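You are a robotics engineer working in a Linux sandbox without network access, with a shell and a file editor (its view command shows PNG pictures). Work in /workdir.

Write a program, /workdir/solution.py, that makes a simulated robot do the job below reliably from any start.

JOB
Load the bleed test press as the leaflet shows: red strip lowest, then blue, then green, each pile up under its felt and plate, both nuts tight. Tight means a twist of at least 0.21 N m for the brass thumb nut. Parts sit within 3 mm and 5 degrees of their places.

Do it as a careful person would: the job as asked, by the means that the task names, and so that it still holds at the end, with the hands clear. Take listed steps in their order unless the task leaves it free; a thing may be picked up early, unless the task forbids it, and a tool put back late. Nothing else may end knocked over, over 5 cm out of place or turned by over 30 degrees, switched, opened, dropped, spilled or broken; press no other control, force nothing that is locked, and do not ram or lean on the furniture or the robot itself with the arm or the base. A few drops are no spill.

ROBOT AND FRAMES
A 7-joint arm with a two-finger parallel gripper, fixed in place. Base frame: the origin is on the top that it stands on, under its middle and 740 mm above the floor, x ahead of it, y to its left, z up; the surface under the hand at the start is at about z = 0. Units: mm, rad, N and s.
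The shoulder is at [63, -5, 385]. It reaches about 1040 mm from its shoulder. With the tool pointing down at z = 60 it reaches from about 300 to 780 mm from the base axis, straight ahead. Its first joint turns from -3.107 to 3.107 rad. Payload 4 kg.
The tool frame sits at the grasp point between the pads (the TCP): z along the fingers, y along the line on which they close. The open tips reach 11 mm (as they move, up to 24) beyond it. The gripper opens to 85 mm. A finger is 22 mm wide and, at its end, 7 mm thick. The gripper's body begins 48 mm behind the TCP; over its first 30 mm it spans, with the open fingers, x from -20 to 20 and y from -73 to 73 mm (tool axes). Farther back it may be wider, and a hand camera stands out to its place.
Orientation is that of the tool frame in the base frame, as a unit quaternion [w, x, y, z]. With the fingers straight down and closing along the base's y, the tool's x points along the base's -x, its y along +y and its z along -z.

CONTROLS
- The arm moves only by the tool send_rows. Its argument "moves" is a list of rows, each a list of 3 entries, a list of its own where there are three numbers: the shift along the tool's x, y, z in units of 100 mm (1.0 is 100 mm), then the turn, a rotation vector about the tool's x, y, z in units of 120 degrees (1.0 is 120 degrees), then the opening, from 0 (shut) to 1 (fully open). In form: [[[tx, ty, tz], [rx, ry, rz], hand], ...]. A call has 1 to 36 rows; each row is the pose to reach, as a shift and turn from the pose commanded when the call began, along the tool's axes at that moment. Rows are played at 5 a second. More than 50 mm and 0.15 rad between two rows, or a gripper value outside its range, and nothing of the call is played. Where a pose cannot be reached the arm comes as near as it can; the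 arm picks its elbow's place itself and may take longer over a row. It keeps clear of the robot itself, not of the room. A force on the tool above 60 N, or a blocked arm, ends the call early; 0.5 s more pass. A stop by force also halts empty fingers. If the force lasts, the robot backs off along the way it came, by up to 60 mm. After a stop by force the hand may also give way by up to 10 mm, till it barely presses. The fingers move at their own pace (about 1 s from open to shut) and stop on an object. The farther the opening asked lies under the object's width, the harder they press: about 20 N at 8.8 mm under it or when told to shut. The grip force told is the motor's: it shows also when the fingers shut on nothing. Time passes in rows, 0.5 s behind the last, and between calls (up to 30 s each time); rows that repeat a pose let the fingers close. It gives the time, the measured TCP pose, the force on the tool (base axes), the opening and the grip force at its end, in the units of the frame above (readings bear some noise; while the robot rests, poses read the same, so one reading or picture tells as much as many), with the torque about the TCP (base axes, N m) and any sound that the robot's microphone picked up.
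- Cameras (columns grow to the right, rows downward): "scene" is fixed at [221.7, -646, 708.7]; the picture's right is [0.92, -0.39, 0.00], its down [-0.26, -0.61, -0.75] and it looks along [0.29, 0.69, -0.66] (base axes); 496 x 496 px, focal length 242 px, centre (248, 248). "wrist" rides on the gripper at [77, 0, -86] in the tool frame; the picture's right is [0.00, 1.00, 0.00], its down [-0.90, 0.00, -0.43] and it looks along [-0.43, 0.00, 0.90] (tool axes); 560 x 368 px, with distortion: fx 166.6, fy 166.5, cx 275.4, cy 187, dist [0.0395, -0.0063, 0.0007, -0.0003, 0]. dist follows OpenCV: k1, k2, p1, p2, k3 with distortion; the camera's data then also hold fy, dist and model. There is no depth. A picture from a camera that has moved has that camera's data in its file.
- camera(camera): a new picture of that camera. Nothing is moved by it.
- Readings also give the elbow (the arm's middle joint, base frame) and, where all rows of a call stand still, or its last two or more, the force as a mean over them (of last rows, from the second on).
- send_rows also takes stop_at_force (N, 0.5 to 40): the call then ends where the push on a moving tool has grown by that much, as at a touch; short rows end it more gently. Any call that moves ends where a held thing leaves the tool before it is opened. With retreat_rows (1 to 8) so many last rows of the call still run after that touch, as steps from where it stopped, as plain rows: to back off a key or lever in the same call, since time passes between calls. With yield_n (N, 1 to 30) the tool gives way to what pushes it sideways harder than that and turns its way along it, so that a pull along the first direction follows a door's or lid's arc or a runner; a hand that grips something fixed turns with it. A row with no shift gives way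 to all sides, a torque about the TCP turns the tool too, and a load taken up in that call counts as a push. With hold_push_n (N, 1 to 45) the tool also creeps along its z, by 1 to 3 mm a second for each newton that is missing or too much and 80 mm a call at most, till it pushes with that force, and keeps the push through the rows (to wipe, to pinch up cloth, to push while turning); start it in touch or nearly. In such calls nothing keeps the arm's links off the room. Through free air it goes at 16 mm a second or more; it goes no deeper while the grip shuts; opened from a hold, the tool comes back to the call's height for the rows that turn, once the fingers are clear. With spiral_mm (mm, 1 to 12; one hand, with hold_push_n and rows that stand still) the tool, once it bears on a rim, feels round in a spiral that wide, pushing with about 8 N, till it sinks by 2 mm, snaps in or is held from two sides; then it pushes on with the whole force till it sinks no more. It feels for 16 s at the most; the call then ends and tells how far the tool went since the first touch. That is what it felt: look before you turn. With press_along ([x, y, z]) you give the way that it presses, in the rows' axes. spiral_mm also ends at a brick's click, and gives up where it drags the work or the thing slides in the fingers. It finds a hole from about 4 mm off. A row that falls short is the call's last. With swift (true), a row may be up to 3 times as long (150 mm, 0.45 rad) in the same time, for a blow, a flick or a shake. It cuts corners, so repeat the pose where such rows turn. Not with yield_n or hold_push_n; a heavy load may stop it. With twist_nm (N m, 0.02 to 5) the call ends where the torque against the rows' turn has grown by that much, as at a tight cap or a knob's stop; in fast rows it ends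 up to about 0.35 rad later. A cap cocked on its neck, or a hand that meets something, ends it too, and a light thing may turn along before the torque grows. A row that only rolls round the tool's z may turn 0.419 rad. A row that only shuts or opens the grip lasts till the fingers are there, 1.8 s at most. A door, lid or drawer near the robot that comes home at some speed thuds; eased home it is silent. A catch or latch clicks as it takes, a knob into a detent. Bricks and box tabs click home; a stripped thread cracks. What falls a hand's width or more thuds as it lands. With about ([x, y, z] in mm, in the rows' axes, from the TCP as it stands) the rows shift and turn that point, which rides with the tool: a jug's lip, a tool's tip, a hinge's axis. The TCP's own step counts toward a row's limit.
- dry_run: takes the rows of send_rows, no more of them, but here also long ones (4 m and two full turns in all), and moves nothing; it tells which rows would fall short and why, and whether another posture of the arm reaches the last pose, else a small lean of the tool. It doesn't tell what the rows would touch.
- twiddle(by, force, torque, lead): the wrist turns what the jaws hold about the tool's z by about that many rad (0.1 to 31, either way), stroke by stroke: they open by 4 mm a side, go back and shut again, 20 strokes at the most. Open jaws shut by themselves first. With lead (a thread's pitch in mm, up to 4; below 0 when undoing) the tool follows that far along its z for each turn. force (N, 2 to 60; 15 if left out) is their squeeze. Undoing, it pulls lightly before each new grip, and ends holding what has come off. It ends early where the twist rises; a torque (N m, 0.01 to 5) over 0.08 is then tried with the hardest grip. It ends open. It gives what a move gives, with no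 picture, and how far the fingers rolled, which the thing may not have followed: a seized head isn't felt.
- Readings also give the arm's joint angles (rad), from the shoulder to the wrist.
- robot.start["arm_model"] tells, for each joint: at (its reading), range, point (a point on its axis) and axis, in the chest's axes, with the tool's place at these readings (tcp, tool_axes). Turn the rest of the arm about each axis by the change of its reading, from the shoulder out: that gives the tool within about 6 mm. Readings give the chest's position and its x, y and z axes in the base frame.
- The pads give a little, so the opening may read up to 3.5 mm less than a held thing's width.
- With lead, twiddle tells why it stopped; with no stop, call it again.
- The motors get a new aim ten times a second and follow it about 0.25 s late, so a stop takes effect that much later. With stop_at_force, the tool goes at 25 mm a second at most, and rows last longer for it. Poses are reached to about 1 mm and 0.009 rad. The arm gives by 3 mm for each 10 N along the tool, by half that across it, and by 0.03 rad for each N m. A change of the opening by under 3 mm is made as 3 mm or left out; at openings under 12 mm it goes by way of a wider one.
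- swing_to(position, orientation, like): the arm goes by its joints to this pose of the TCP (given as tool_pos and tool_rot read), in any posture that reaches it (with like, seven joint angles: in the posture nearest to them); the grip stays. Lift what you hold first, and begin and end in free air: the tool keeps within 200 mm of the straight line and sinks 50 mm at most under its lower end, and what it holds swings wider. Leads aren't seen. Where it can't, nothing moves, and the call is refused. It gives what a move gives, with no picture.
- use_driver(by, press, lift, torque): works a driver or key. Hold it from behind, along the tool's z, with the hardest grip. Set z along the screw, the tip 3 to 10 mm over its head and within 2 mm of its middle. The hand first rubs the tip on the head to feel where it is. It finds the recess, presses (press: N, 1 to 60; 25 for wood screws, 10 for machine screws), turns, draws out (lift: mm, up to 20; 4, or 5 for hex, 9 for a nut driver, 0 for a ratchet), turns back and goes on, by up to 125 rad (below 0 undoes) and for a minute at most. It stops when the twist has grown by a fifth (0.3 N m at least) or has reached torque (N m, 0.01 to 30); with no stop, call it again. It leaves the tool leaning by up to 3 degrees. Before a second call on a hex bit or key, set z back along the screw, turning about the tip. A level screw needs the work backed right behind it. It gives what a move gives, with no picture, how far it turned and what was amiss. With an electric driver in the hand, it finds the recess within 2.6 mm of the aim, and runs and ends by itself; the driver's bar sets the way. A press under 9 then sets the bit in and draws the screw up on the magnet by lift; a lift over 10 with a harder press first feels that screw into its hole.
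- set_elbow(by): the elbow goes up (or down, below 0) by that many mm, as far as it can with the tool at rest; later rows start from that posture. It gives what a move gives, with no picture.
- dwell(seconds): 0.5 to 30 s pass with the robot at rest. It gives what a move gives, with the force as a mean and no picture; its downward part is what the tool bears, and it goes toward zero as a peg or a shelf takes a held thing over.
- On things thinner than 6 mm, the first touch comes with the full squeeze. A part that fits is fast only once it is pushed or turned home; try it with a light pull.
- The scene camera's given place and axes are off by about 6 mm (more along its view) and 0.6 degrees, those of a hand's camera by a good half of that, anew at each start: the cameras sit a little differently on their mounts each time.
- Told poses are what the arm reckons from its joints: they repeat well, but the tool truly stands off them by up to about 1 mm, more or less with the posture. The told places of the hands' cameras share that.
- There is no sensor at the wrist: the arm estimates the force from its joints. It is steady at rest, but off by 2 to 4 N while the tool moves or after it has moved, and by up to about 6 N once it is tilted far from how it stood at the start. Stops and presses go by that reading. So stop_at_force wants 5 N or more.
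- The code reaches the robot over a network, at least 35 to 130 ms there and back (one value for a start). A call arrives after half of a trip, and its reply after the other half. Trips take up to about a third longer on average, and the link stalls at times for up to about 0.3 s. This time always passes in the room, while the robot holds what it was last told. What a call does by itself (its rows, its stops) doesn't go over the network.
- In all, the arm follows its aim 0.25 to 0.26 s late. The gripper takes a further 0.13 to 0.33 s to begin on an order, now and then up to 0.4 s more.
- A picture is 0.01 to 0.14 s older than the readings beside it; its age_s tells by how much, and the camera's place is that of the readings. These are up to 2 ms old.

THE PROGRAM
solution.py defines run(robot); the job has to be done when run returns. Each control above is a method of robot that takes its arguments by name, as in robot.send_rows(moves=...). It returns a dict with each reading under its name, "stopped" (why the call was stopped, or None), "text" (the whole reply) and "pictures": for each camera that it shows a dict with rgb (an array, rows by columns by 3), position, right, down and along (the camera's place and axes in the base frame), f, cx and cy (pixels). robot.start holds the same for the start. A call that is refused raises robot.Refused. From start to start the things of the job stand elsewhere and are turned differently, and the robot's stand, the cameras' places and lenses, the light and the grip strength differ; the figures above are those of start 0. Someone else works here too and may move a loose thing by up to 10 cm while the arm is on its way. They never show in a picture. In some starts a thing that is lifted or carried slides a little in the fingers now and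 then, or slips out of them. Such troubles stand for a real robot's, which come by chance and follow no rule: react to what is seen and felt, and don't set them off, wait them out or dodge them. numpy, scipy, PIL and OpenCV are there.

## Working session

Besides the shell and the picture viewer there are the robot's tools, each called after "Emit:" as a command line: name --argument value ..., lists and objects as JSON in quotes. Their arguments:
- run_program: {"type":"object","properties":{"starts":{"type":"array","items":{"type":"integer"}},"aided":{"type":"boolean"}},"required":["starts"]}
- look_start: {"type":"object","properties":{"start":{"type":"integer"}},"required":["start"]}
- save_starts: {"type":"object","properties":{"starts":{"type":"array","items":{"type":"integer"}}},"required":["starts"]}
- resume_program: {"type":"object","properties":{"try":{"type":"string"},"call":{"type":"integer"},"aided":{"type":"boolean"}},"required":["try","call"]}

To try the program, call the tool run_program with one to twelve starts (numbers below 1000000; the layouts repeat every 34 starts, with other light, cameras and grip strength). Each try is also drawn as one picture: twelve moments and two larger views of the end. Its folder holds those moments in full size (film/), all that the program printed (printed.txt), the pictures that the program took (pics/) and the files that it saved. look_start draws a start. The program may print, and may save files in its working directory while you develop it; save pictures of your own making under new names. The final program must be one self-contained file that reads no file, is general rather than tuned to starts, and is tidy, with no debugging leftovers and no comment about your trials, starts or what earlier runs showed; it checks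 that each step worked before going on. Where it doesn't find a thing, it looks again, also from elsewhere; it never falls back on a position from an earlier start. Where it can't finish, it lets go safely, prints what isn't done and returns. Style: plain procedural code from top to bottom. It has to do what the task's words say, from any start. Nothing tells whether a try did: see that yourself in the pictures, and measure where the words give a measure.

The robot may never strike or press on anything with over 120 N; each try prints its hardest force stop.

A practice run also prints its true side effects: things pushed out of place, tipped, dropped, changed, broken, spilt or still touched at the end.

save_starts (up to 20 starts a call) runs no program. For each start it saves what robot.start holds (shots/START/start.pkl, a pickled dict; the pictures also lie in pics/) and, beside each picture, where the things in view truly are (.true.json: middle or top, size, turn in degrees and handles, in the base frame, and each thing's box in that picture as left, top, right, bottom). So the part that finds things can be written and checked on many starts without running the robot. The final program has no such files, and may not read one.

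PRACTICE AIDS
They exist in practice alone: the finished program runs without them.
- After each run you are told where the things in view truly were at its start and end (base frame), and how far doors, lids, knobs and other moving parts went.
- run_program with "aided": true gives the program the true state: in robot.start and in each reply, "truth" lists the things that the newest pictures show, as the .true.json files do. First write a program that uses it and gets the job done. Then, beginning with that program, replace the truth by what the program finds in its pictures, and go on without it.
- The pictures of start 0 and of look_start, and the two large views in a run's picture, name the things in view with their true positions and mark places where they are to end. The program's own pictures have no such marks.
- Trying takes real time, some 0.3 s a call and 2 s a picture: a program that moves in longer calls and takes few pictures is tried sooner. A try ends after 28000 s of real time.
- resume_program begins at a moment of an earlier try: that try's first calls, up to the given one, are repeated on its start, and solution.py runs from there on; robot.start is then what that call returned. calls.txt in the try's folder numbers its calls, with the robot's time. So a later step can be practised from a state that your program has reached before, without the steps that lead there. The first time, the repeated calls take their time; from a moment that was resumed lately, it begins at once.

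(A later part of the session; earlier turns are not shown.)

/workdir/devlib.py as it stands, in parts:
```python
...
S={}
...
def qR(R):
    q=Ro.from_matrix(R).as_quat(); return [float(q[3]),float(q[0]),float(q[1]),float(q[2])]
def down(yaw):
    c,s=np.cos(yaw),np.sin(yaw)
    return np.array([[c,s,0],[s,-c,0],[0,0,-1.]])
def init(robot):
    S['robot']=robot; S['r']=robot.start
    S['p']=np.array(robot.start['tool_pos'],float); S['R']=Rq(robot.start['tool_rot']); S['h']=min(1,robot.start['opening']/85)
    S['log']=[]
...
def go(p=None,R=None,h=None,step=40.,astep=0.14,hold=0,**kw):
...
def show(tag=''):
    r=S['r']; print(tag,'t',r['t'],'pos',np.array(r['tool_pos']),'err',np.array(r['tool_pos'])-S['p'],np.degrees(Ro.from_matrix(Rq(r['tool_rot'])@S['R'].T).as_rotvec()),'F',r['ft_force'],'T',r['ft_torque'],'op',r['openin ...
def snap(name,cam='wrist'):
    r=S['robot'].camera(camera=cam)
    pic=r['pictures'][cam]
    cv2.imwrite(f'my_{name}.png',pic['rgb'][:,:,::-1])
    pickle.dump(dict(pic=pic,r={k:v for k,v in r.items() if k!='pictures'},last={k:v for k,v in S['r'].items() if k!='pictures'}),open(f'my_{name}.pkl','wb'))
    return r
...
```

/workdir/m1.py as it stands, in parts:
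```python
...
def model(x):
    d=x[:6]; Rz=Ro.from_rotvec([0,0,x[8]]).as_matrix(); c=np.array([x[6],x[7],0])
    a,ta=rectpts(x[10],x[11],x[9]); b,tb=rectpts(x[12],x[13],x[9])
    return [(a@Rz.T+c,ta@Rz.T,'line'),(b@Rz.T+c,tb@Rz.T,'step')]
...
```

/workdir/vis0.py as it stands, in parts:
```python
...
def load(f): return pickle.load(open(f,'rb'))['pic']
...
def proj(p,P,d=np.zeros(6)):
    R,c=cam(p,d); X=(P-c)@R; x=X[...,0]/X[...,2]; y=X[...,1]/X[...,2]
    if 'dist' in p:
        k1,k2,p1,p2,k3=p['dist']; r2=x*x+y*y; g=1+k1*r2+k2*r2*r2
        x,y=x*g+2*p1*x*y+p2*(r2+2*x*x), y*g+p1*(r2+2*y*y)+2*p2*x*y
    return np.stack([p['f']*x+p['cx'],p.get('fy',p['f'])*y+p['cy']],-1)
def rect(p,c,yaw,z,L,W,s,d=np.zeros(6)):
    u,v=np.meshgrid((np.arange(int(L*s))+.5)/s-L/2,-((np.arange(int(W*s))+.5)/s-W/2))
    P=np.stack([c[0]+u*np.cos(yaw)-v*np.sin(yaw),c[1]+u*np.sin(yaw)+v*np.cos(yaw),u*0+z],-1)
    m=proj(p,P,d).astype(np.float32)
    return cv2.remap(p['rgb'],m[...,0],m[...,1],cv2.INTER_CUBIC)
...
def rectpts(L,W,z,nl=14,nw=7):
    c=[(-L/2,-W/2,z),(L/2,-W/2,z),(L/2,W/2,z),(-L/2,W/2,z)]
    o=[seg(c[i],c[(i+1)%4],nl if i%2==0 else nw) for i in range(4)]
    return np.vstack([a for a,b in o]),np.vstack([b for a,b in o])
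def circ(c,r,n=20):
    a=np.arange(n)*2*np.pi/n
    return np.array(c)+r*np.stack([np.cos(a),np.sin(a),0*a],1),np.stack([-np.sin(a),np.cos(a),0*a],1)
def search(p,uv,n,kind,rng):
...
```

View /workdir/pics/b.png

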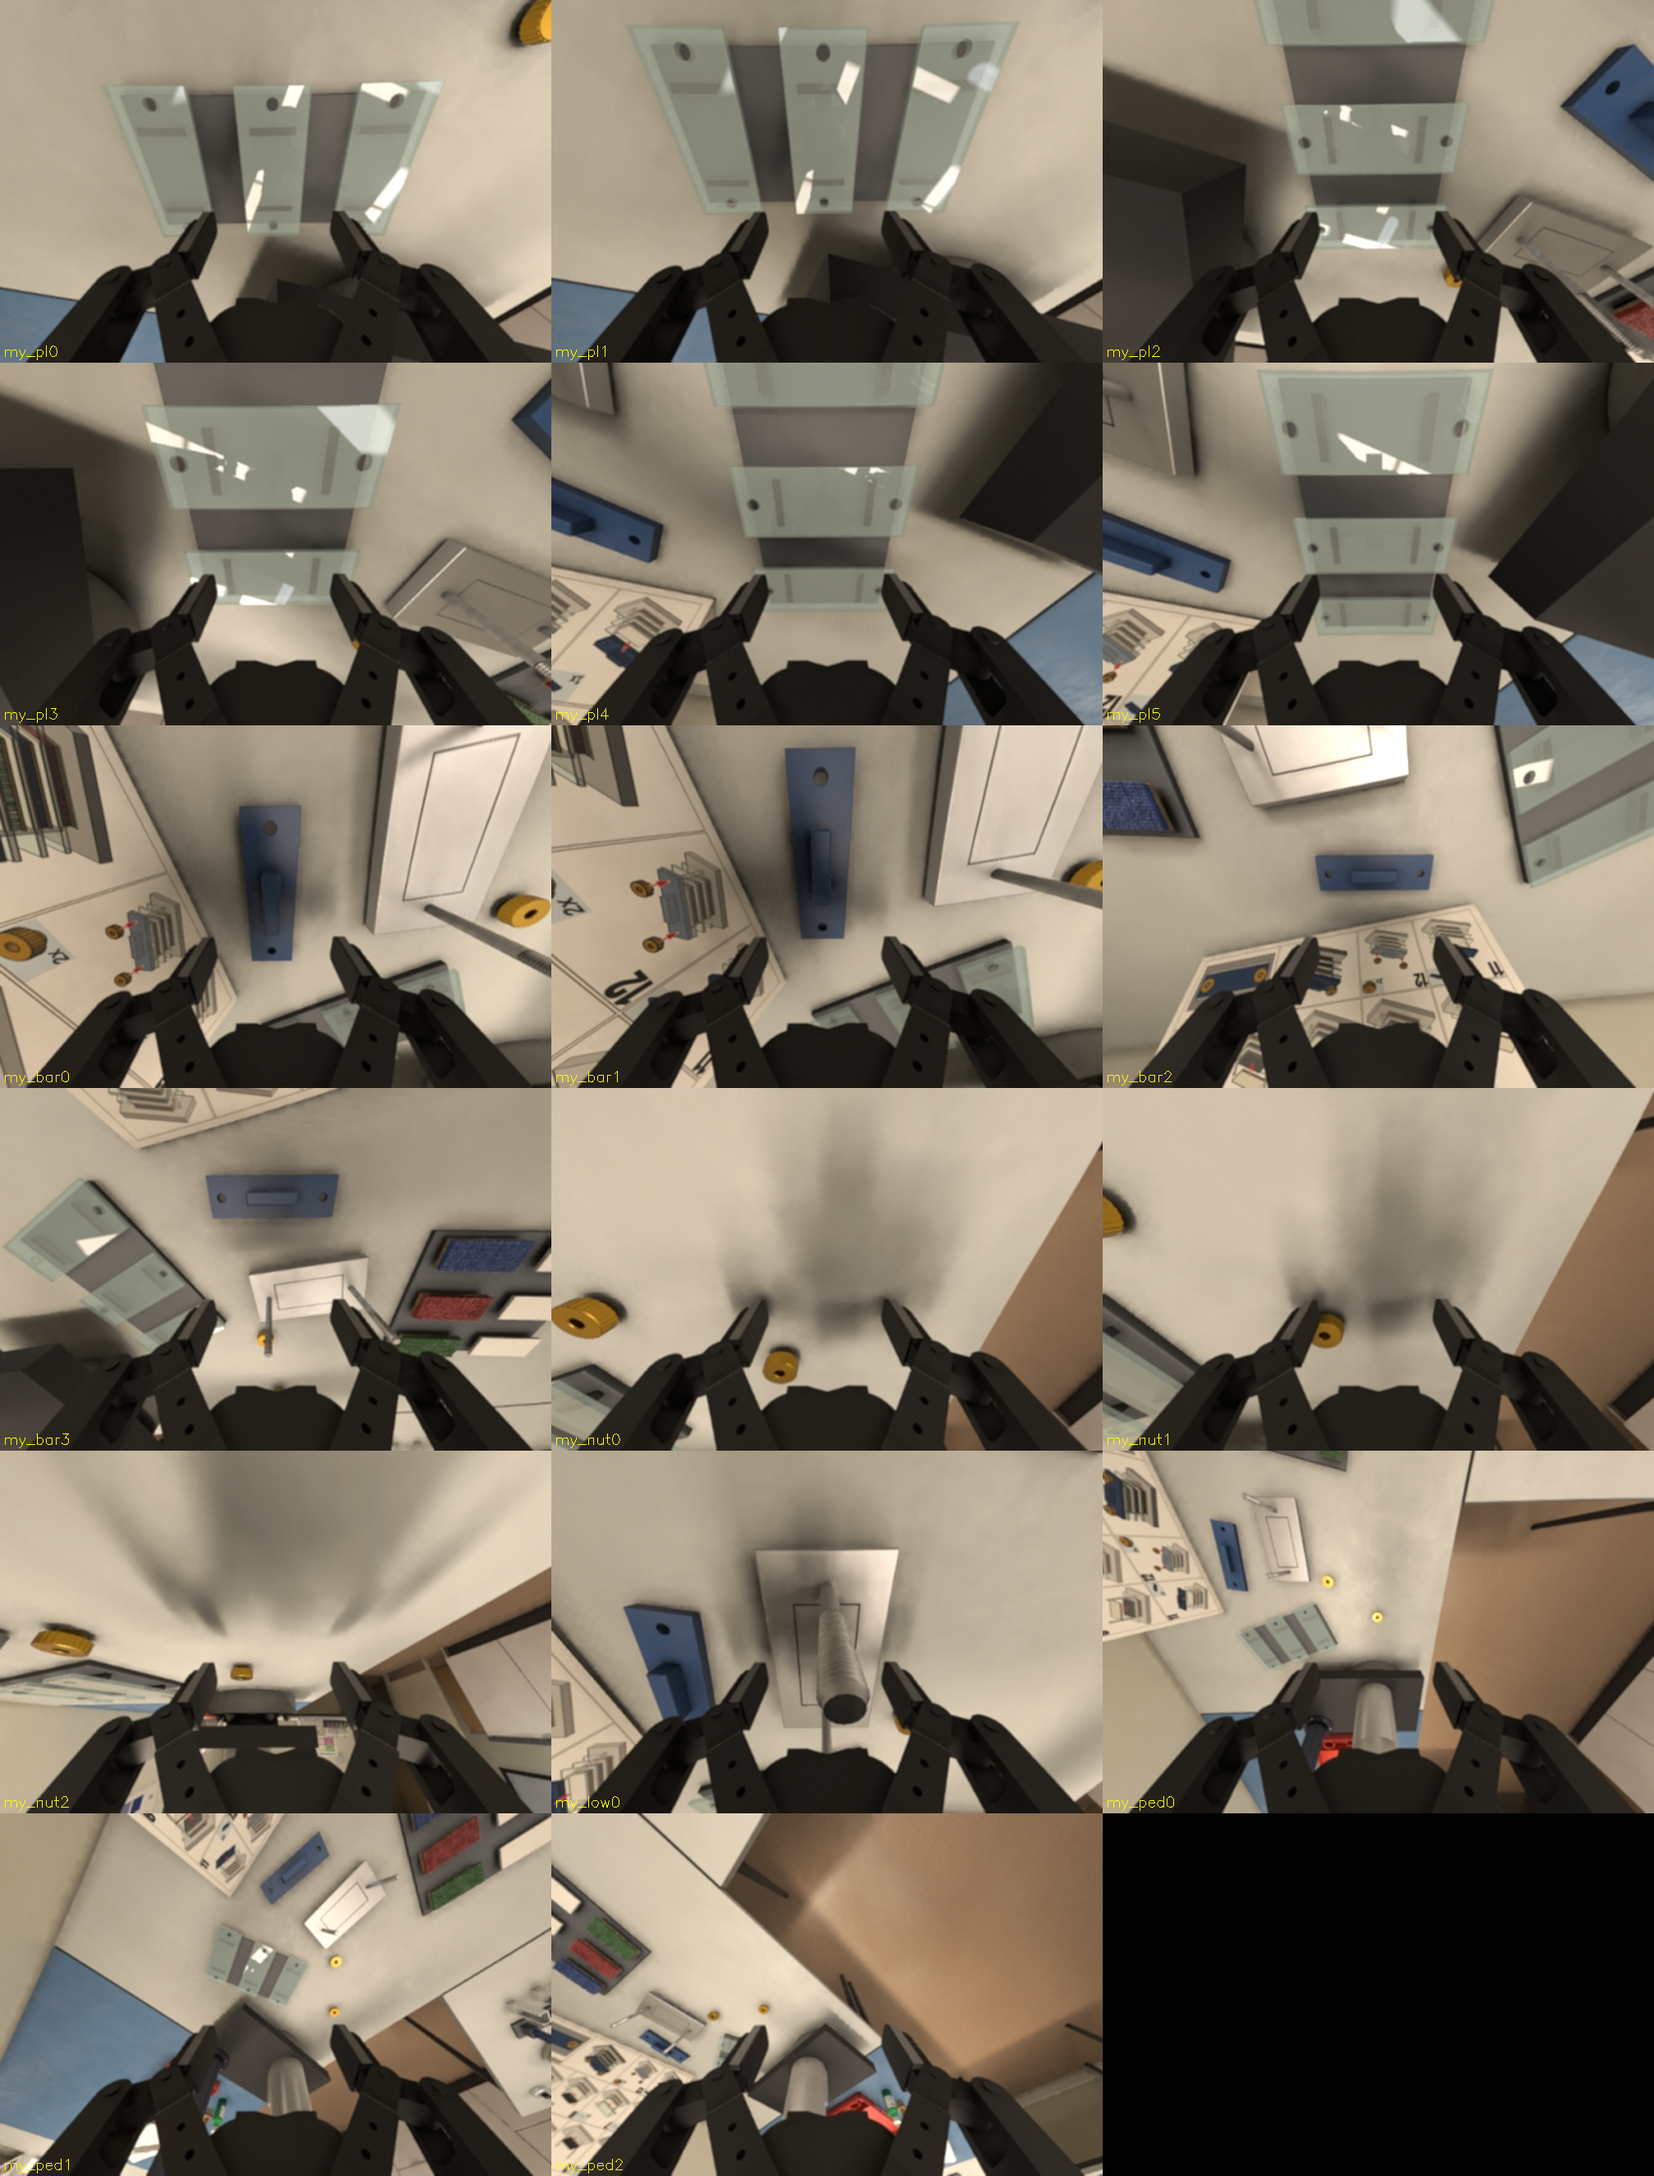

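```bash
cd /workdir; cat > m2.py <<'E'
from vis0 import *
# re-calibrate with base top = 18
pics=[load(f'runs/006_start0/my_cal{k}.pkl') for k in range(9)]+[load(f'runs/005_start0/my_{k}.pkl') for k in ('press0','press1','press2')]
def fit(pics,model,x,free,rngs=(4,2,1.5,1.5)):
    x=np.array(x,float); free=np.array(free)
    for rng in rngs:
        obs=[]
        for i,p in enumerate(pics):
            for j,(P,T,kind) in enumerate(model(x)):
                uv=proj(p,P,x[:6]); t=proj(p,P+T*.1,x[:6])-uv; t/=np.linalg.norm(t,axis=1)[:,None]; n=np.stack([t[:,1],-t[:,0]],1)
                q,ok,b=search(p,uv,n,kind,rng); obs.append((i,j,q,n,ok))
        def res(y):
            z=x.copy(); z[free]=y; M=model(z); return np.concatenate([(((proj(pics[i],M[j][0],z[:6])-q)*n).sum(1))[ok] for i,j,q,n,ok in obs])
        s=least_squares(res,x[free],loss='cauchy',f_scale=0.4,x_scale='jac'); x[free]=s.x
    print(x,np.median(abs(s.fun))); return x
def place(x,items):
    Rz=Ro.from_rotvec([0,0,x[8]]).as_matrix(); c=np.array([x[6],x[7],0])
    return [(a@Rz.T+c,t@Rz.T,k) for (a,t),k in items]
m=lambda x: place(x,[(rectpts(x[10],x[11],x[9]),'line'),(rectpts(x[12],x[13],x[9]),'step')])
x=fit(pics,m,[0,0,0,0,0,0,430,200,0,18,94,44,158,83.],[0,1,2,3,4,5,6,7,8,10,11,12,13]); d=x[:6]; np.save('d0.npy',d)
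m=lambda x: place(x,[(circ((x[10]/2*s,0,x[9]),x[11]),'step') for s in (-1,1)])
fit(pics,m,[*d,*x[6:9],110,118,3.3],[6,7,8,10,11],(2,1.5,1,1))
pp=[load(f'runs/007_start0/my_pl{k}.pkl') for k in range(6)]
m=lambda x: place(x,[(rectpts(x[10],x[11],x[9]),'step')]+[(circ((x[12]/2*s,0,x[9]),x[13]),'step') for s in (-1,1)])
xp=fit(pp,m,[*d,188,244,np.radians(21),22,140,56,118,5],[6,7,8,10,11,12,13],(2,1.5,1,1))
pb=[load(f'runs/007_start0/my_bar{k}.pkl') for k in range(4)]
m=lambda x: place(x,[(rectpts(x[10],x[11],x[9]),'step')]+[(circ((x[12]/2*s,0,x[9]),x[13]),'step') for s in (-1,1)]+[(rectpts(x[14],x[15],26),'step')])
xb=fit(pb,m,[*d,399,331,np.radians(-9),10,144,44,118,5,56,14],[6,7,8,10,11,12,13,14,15],(2,1.5,1,1))
im=[rect(p,xp[6:8],xp[8],22,160,70,4,d) for p in pp]+[rect(p,xb[6:8],xb[8],10,160,70,4,d) for p in pb]+[rect(p,xb[6:8],xb[8],26,160,70,4,d) for p in pb[2:]]+[rect(p,x[6:8],0,110,160,70,4,d) for p in pics[:9]]
cv2.imwrite('pics/a.png',np.vstack([np.hstack(im[i:i+3]) for i in range(0,21,3)])[:,:,::-1])
pe=[load(f'runs/007_start0/my_ped{k}.pkl') for k in range(3)]+[pickle.load(open(f'shots/{s}/start.pkl','rb'))['pictures']['scene'] for s in (0,26,29)]
im=[rect(p,(0,0),0,100,600,600,1,d*0) for p in pe]
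for i in im:
    i[::50]//=2; i[:,::50]//=2
cv2.imwrite('pics/b.png',np.vstack([np.hstack(im[i:i+3]) for i in range(0,6,3)])[:,:,::-1])
E
python3 m2.py
```

```text
[ -1.361   0.86   -2.875  -0.004   0.001   0.007 429.28  199.334  -0.001  18.     94.606  44.19  157.984  83.355] 0.1049963473029671
[ -1.361   0.86   -2.875  -0.004   0.001   0.007 429.422 199.061  -0.001 110.    117.031   3.154] 0.36544691473946783
[ -1.361   0.86   -2.875  -0.004   0.001   0.007 187.523 243.353   0.367  22.    141.022  55.951 116.503   4.419] 0.2700067536360953
[ -1.361   0.86   -2.875  -0.004   0.001   0.007 398.47  330.672  -0.159  10.    144.694  44.667 116.234   4.987  52.764  10.967] 0.2094914802995156
```

View /workdir/pics/a.png

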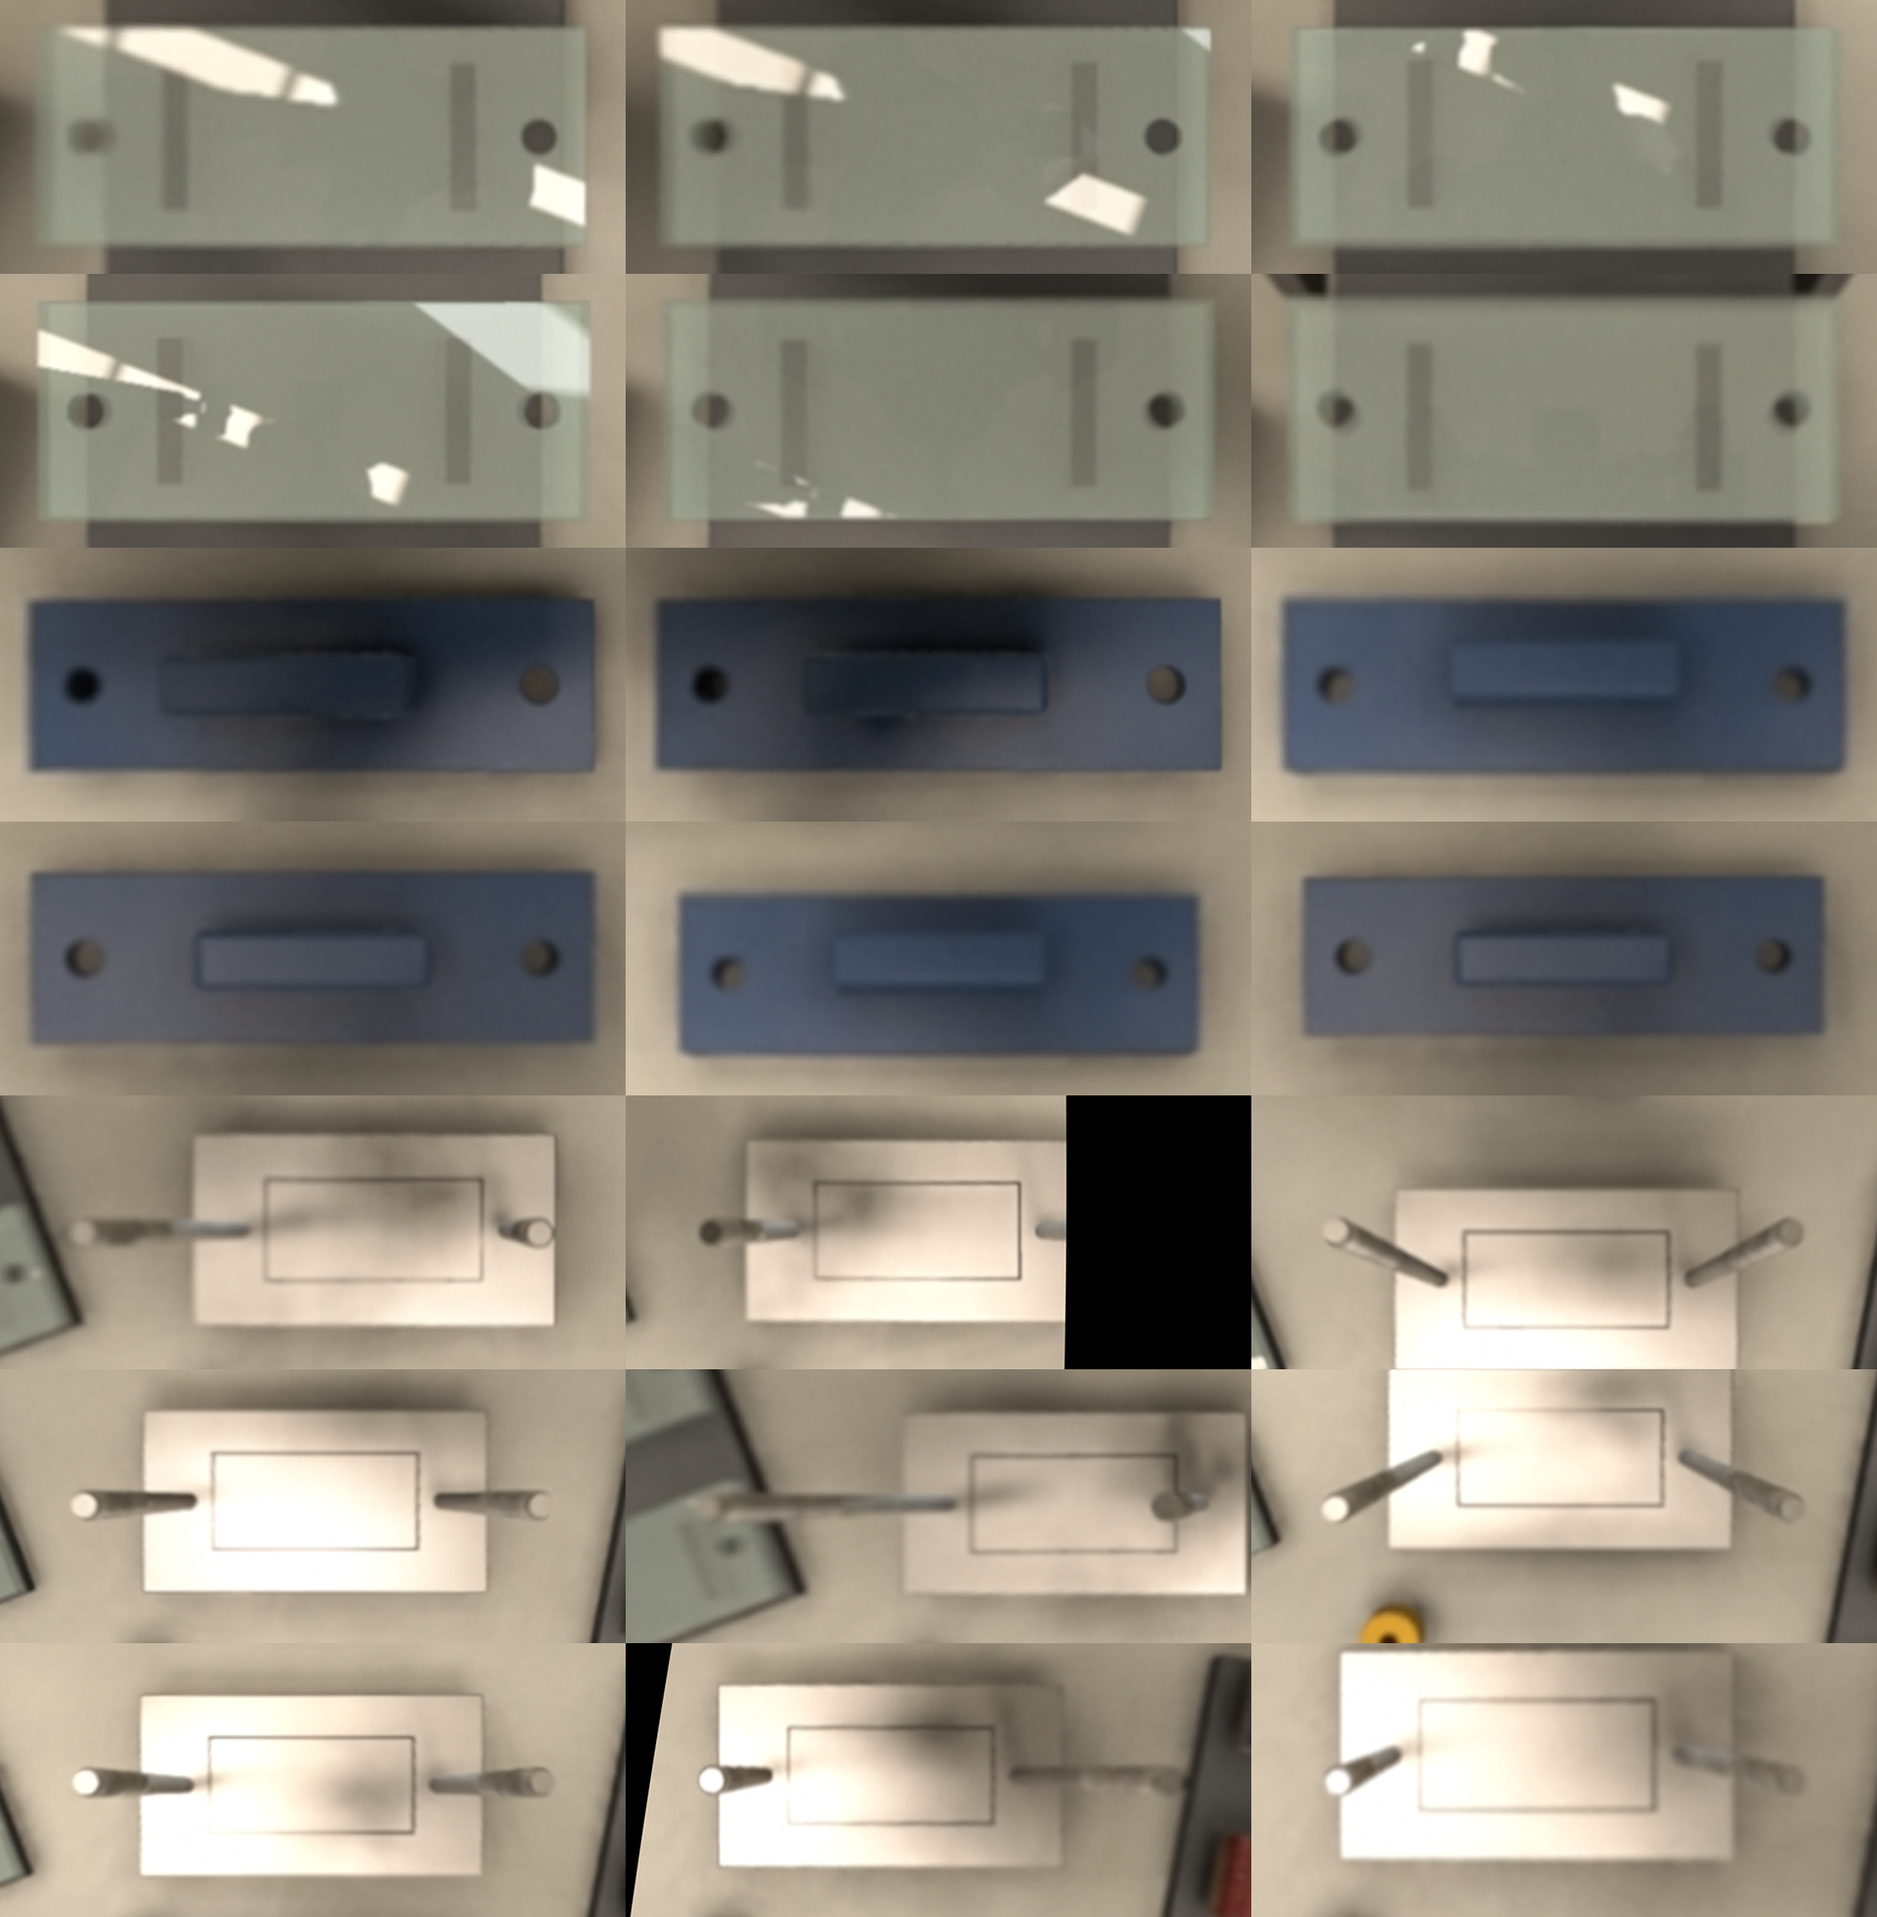

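View /workdir/pics/b.png

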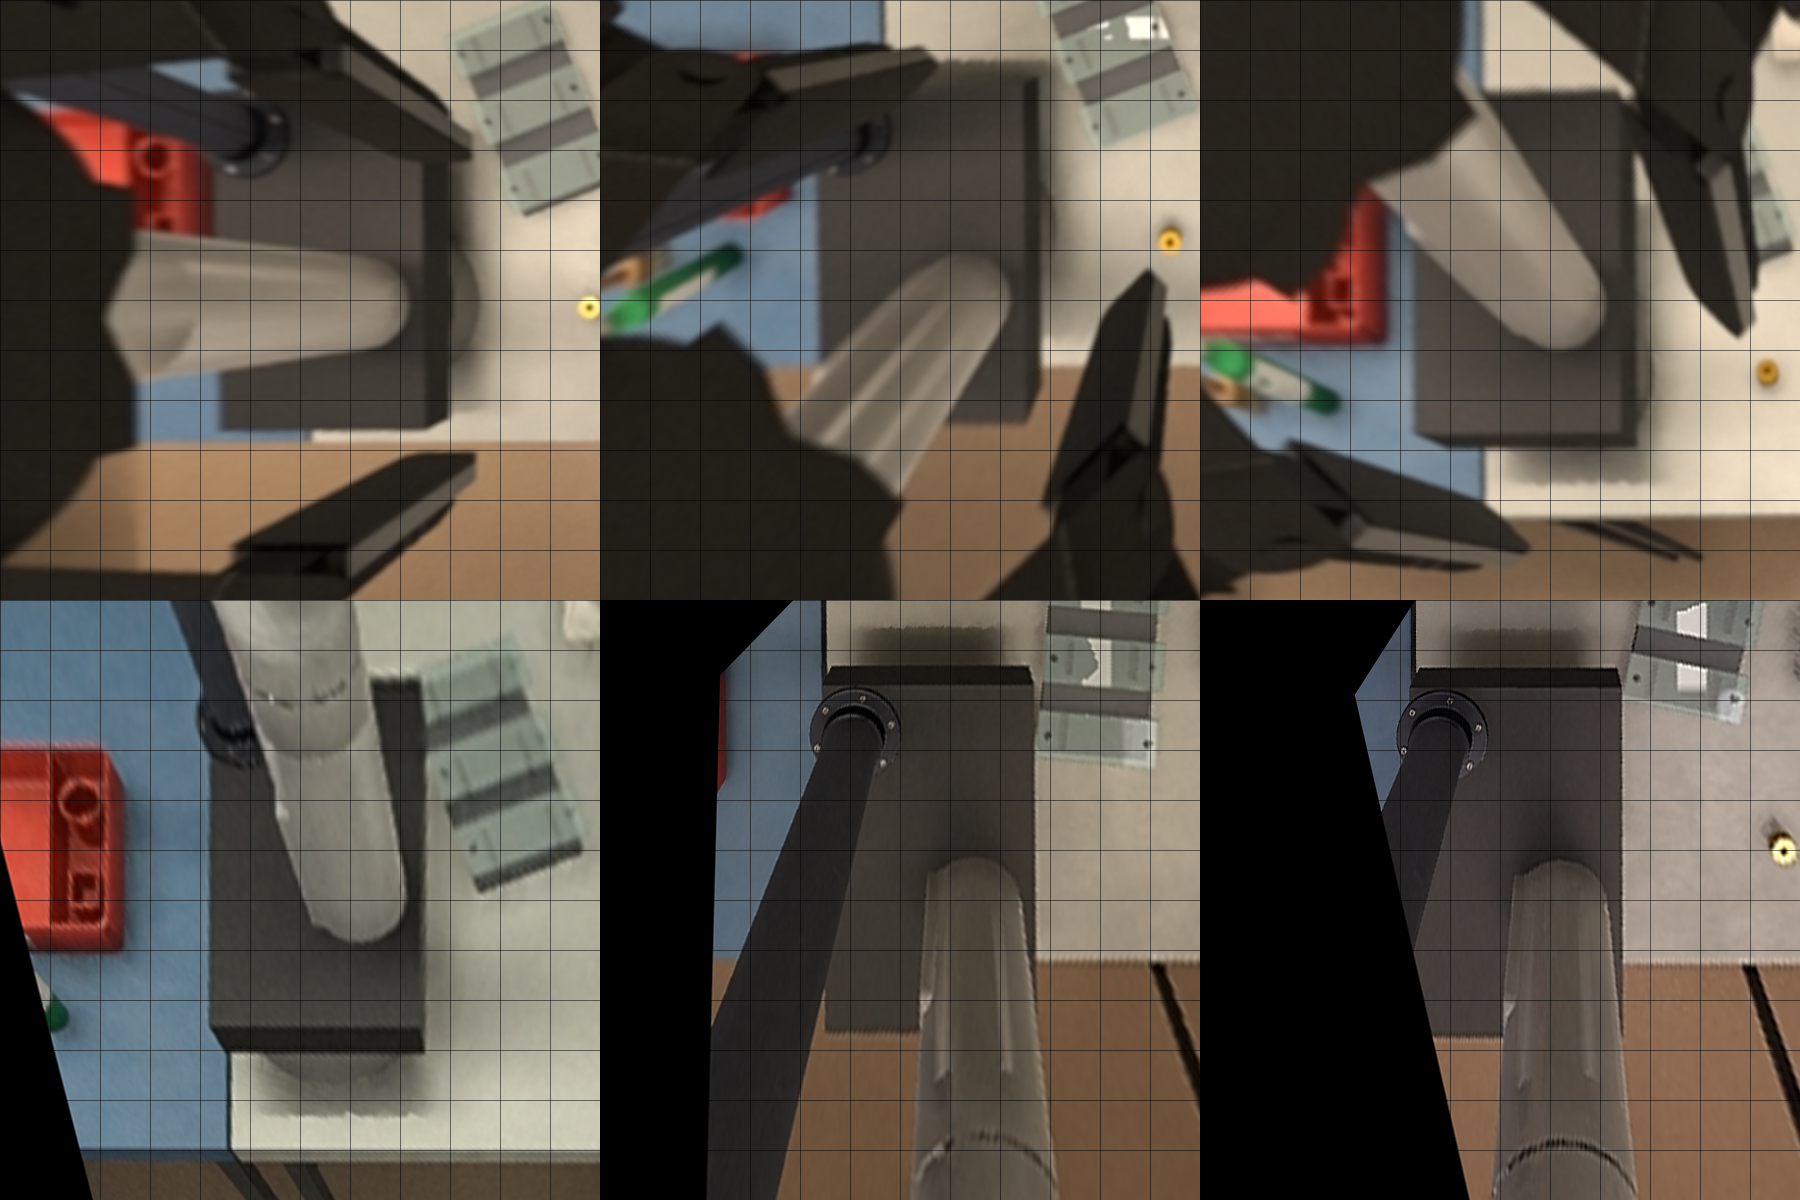

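```bash
cd /workdir; cat > kin0.py <<'E'
import pickle,json,numpy as np
from scipy.spatial.transform import Rotation as Ro
np.set_printoptions(precision=2,suppress=True,linewidth=200)
def truth(s):
    T=json.load(open(f'/workdir/shots/{s}/pics/000_scene.true.json'))['things']+json.load(open(f'/workdir/shots/{s}/pics/000_wrist.true.json'))['things']
    return list({(t['name'],tuple(t['centre'])):t for t in T}.values())
if __name__=='__main__':
  for s in range(34):
    out=[]
    for t in truth(s):
        n=t['name']
        if n in('leaflet','plate board','specimen board') or 'fade' in n or 'holder' in n: continue
        c=np.array(t['centre']); a=np.radians(t['yaw']); u=np.array([np.cos(a),np.sin(a),0])
        if 'nut' in n: u=(c-[60,0,0])*[1,1,0]; u/=np.linalg.norm(u)
        best=None
        for tl in sorted(np.arange(-60,61,1),key=abs):
            ok=True
            for dz in (0,40):
                w=c*[1,1,0]+[0,0,t['foot_top_z'][0]+dz]+331*(np.sin(np.radians(tl))*u+np.cos(np.radians(tl))*np.array([0,0,1]))
                D=np.linalg.norm(w-[60,0,385]); ok&=255<D<725
            if ok: best=tl;break
        if best!=0: out.append(f"{n.split()[-1][:5] if 'felt' not in n else 'felt'}:{best}")
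    pr=[t for t in truth(s) if 'press'==t['name'][-5:]]
    print(s,out)
E
python3 kin0.py
python3 - <<'E'
import pickle,numpy as np
np.set_printoptions(precision=3,suppress=True,linewidth=200)
for s in (0,5,12):
    m=pickle.load(open(f'/workdir/shots/{s}/start.pkl','rb'))['arm_model']
    P=np.array(m['point']);print(np.linalg.norm(np.diff(P,axis=0),axis=1),np.linalg.norm(P[3]-P[1]),np.linalg.norm(P[5]-P[3]),np.linalg.norm(m['tcp']-P[5]),m['range'])
E
cat devlib.py > solution.py; cat >> solution.py <<'E'
def run(robot):
    init(robot)
    def swing(p,R,like):
        t0=S['r']['t']
        try: r=robot.swing_to(position=list(map(float,p)),orientation=qR(R),like=like)
        except robot.Refused as e:
            print('REFUSED',e); return
        S['r']=r; S['p']=np.array(p,float); S['R']=R; show('swing %.1f'%(r['t']-t0)); print(r['stopped'], r['text'].split('chest axes')[1][60:], r['elbow'])
    swing([430,200,300],down(0),[0.5,0.4,0,1.7,0,1.0,-0.5])
    swing([430,200,300],down(0),[1.1,0.6,1.0,1.7,-0.6,1.0,-0.5])
    swing([430,200,300],down(0),[0.5,0.4,0,1.7,0,1.0,-0.5])
    swing([430,200,160],down(0),[0.5,0.6,0,1.9,0,0.6,-0.5])
    for k in range(3):
        go([430,100,160]);show();go([430,200,160]);show()
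    go(hold=30);show()
    go(R=down(1.5));show();go(R=down(0));show()
    swing([700,100,160],down(0),[0.15,1.0,0,1.0,0,1.1,-0.15])
    swing([200,250,160],down(0),[1.05,0.5,0,2.3,0,0.3,-1.05])
    go([200,250,60]);show(); go([200,250,160]);show()
    R=Ro.from_rotvec([0,np.radians(22),0]).as_matrix()@down(0)
    swing([215,20,160],R,[0.1,0.5,0,2.4,0,0.6,-0.1])
    for z in (120,80,40):
        go([215,20,z]);show(); snap(f'near{z}')
    print(robot.dry_run(moves=[[list(R.T@np.array([-14,0,0])/100),[0,0,0],1]])['text'])
    print(robot.dry_run(moves=[[list(R.T@np.array([-40,0,0])/100),[0,0,0],1]])['text'])
    print(robot.dry_run(moves=[[list(R.T@np.array([-40,130,0])/100),[0,0,0],1]]))
    go([215,20,160]);show()
    swing([430,200,160],down(0),[0.5,0.6,0,1.9,0,0.6,-0.5])
    swing([430,200,162],down(0.01),[0.5,0.6,0,1.9,0,0.6,-0.5])
    for k in range(8):
        go(S['p']+[0.3,0,0]); show()
    for k in range(4):
        go(R=down(0.01+0.002*(k+1))); show()
E
```

```text
0 ['plate:6', 'felt:-1']
1 ['plate:8', 'felt:-1', 'nut:1']
2 ['plate:16', 'felt:-8']
3 ['plate:20', 'plate:17', 'plate:5']
4 ['felt:-14', 'felt:-7', 'felt:-2']
5 ['plate:10', 'plate:14']
6 ['plate:13', 'plate:18']
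7 ['felt:-1', 'plate:11', 'felt:-1']
8 ['plate:42', 'plate:12']
9 ['felt:-1', 'plate:19', 'felt:-2', 'plate:12', 'felt:-4']
10 ['plate:18', 'nut:11']
11 ['plate:11']
12 ['plate:11', 'plate:27']
13 ['felt:-13', 'felt:-11', 'felt:-4', 'plate:10']
14 ['plate:16', 'plate:4']
15 ['plate:21', 'plate:11']
16 ['plate:18', 'felt:-5', 'plate:8', 'felt:-10']
17 ['plate:7', 'felt:-4', 'plate:1', 'felt:-11']
18 ['felt:-2', 'felt:-2', 'felt:-4', 'plate:7']
19 ['plate:10', 'felt:-1', 'felt:-4']
20 ['felt:-1', 'plate:1', 'felt:-7', 'plate:1', 'felt:-15']
21 ['plate:20', 'plate:8']
22 ['felt:-7', 'plate:7', 'felt:-6', 'felt:-6']
23 ['plate:16', 'plate:12', 'plate:1']
24 ['plate:6', 'plate:15']
25 ['plate:12', 'plate:6', 'felt:-1']
26 ['plate:16', 'plate:3']
27 ['plate:6', 'felt:-6']
28 ['felt:-20', 'felt:-9', 'nut:9']
29 ['plate:11', 'felt:-3']
30 ['plate:5', 'felt:-3', 'felt:-16']
31 ['plate:20', 'felt:-3', 'plate:12', 'felt:-12']
32 ['felt:-4', 'plate:16', 'felt:-2', 'felt:-2']
33 ['plate:5', 'felt:-7']
[128.414 210.509 210.503 208.514 105.88  167.5  ] 420.8256289723809 314.36644222944665 309.5002100160838 [[-3.05433, 3.05433], [-2.19911, 2.19911], [-3.05433, 3.05433], [0.03491, 2.53073], [-3.05433, 3.05433], [-2.04204, 2.04204], [-3.05433, 3.05433]]
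[128.413 210.531 210.413 208.515 105.976 167.4  ] 420.7523499637287 314.4634318963017 309.5002100160838 [[-3.05433, 3.05433], [-2.19911, 2.19911], [-3.05433, 3.05433], [0.03491, 2.53073], [-3.05433, 3.05433], [-2.04204, 2.04204], [-3.05433, 3.05433]]
[128.411 210.448 210.504 208.544 105.939 167.5  ] 420.75652104275224 314.45250833790465 309.50008077543373 [[-3.05433, 3.05433], [-2.19911, 2.19911], [-3.05433, 3.05433], [0.03491, 2.53073], [-3.05433, 3.05433], [-2.04204, 2.04204], [-3.05433, 3.05433]]
```

Emit:
run_program --starts '[0]'

```text
start 0: the program ran to its end; ended at 68 s after 42 calls; force stops 0; side effects: none; picture: runs/008_start0/film.png
truly, at the start (base frame, mm): red carpet strip middle [624.0, 146.0, 23.0], turned -11.0 degrees; white felt pad middle [731.0, 46.0, 19.0], turned -11.0 degrees; clear press plate middle [220.0, 160.0, 20.0], turned 21.0 degrees; blue carpet strip middle [639.0, 223.0, 23.0], turned -11.0 degrees; white felt pad middle [746.0, 123.0, 19.0], turned -11.0 degrees; clear press plate middle [188.0, 244.0, 20.0], turned 21.0 degrees; green carpet strip middle [610.0, 70.0, 23.0], turned -11.0 degrees; white felt pad middle [761.0, 200.0, 19.0], turned -11.0 degrees; clear press plate middle [156.0, 328.0, 20.0], turned 21.0 degrees; blue pressure bar middle [398.0, 330.0, 13.0], turned -9.0 degrees; brass thumb nut middle [350.0, 113.0, 8.0], turned 126.0 degrees; brass thumb nut middle [351.0, -50.0, 8.0], turned 64.0 degrees; leaflet middle [473.0, 505.0, 133.0], turned 3.0 degrees; bleed test press middle [430.0, 200.0, 55.0], turned 0.0 degrees; plate board middle [188.0, 244.0, 9.0], turned 21.0 degrees; specimen board middle [685.0, 135.0, 9.0], turned -11.0 degrees
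truly, at the end (base frame, mm): red carpet strip middle [624.0, 146.0, 23.0], turned -11.0 degrees; white felt pad middle [731.0, 46.0, 19.0], turned -11.0 degrees; clear press plate middle [220.0, 160.0, 20.0], turned 21.0 degrees; blue carpet strip middle [639.0, 223.0, 23.0], turned -11.0 degrees; white felt pad middle [746.0, 123.0, 19.0], turned -11.0 degrees; clear press plate middle [188.0, 244.0, 20.0], turned 21.0 degrees; green carpet strip middle [610.0, 70.0, 23.0], turned -11.0 degrees; white felt pad middle [761.0, 200.0, 19.0], turned -11.0 degrees; clear press plate middle [156.0, 328.0, 20.0], turned 21.0 degrees; blue pressure bar middle [398.0, 330.0, 13.0], turned -9.0 degrees; brass thumb nut middle [350.0, 113.0, 8.0], turned 126.0 degrees; brass thumb nut middle [351.0, -50.0, 8.0], turned 64.0 degrees; bleed test press middle [430.0, 200.0, 55.0], turned 0.0 degrees; plate board middle [188.0, 244.0, 9.0], turned 21.0 degrees; specimen board middle [685.0, 135.0, 9.0], turned -11.0 degrees; leaflet middle [473.0, 505.0, 133.0], turned 3.0 degrees
2  0.59 -0.06]
swing 2.2 t 57.2 pos [430.2 200.7 159.3] err [ 0.2  0.7 -0.7] [0.11 0.11 0.  ] F [-0.4, -0.6, 0.3] T [-0.02, 0.04, 0.08] op 85.0 0.1 q [ 0.48  0.62 -0.02  1.92  0.01  0.6  -0.5 ]
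None  [278.2, 108.0, 728.0]
swing 0.8 t 58.0 pos [429.8 200.  162.3] err [-0.2  0.   0.3] [ 0.23  0.   -0.11] F [-0.2, 0.4, -0.6] T [-0.08, 0.01, 0.02] op 85.0 0.1 q [ 0.48  0.61 -0.02  1.93  0.01  0.61 -0.5 ]
None  [276.1, 105.9, 729.9]
 t 58.9 pos [429.8 200.  162.1] err [-0.5  0.   0.1] [ 0.23  0.   -0.11] F [-0.3, 0.4, -0.7] T [-0.08, 0.0, 0.02] op 85.0 0.0 q [ 0.48  0.61 -0.02  1.93  0.01  0.61 -0.5 ]
 t 59.7 pos [430.9 199.6 161.9] err [ 0.3 -0.4 -0.1] [ 0.23  0.   -0.11] F [-0.4, 0.6, -0.4] T [-0.09, -0.03, 0.0] op 85.0 0.1 q [ 0.47  0.61 -0.02  1.92  0.01  0.61 -0.49]
 t 60.5 pos [430.8 199.6 161.9] err [-0.1 -0.4 -0.1] [ 0.23  0.   -0.11] F [-0.5, 0.5, -0.5] T [-0.07, -0.04, 0.0] op 85.0 0.2 q [ 0.47  0.61 -0.02  1.92  0.01  0.61 -0.49]
 t 61.3 pos [430.8 199.6 161.9] err [-0.4 -0.4 -0.1] [ 0.23  0.   -0.11] F [-0.5, 0.5, -0.4] T [-0.07, -0.05, 0.0] op 85.0 0.0 q [ 0.47  0.61 -0.02  1.92  0.01  0.61 -0.49]
 t 62.2 pos [431.6 199.9 161.8] err [ 0.1 -0.1 -0.2] [ 0.11  0.12 -0.11] F [-0.5, 0.4, -1.2] T [-0.01, 0.02, 0.01] op 85.0 0.0 q [ 0.47  0.61 -0.02  1.92  0.01  0.61 -0.49]
 t 63.0 pos [431.7 200.  162.1] err [-0.1  0.   0.1] [ 0.23  0.   -0.11] F [0.0, 0.5, -1.1] T [-0.02, 0.08, 0.0] op 85.0 0.0 q [ 0.47  0.61 -0.02  1.92  0.01  0.61 -0.49]
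 t 63.8 pos [431.7 200.  162. ] err [-0.4  0.   0. ] [ 0.23  0.   -0.11] F [0.0, 0.6, -1.0] T [-0.03, 0.07, 0.01] op 85.0 0.0 q [ 0.47  0.61 -0.02  1.92  0.01  0.61 -0.49]
 t 64.7 pos [432.5 199.6 162.2] err [ 0.1 -0.4  0.2] [ 0.23  0.   -0.11] F [0.0, 0.0, -0.9] T [0.05, 0.12, -0.02] op 85.0 0.0 q [ 0.47  0.61 -0.02  1.92  0.01  0.61 -0.49]
 t 65.5 pos [432.5 199.6 162.2] err [ 0.1 -0.4  0.2] [ 0.23  0.   -0.23] F [0.1, 0.2, -0.9] T [0.03, 0.15, -0.01] op 85.0 0.2 q [ 0.47  0.61 -0.02  1.92  0.01  0.61 -0.49]
 t 66.3 pos [432.5 199.6 162.2] err [ 0.1 -0.4  0.2] [ 0.23  0.   -0.34] F [0.0, 0.2, -0.8] T [0.03, 0.13, -0.01] op 85.0 0.1 q [ 0.47  0.61 -0.02  1.92  0.01  0.61 -0.49]
 t 67.2 pos [432.5 199.6 162.2] err [ 0.1 -0.4  0.2] [0.23 0.   0.11] F [-0.2, -0.4, -0.7] T [0.11, 0.08, -0.06] op 85.0 0.1 q [ 0.47  0.61 -0.02  1.92  0.02  0.61 -0.48]
 t 68.0 pos [432.4 199.7 162.2] err [-0.  -0.3  0.2] [ 0.23  0.   -0.  ] F [-0.2, -0.2, -0.7] T [0.08, 0.08, -0.06] op 85.0 0.0 q [ 0.47  0.61 -0.02  1.92  0.02  0.61 -0.48]
```

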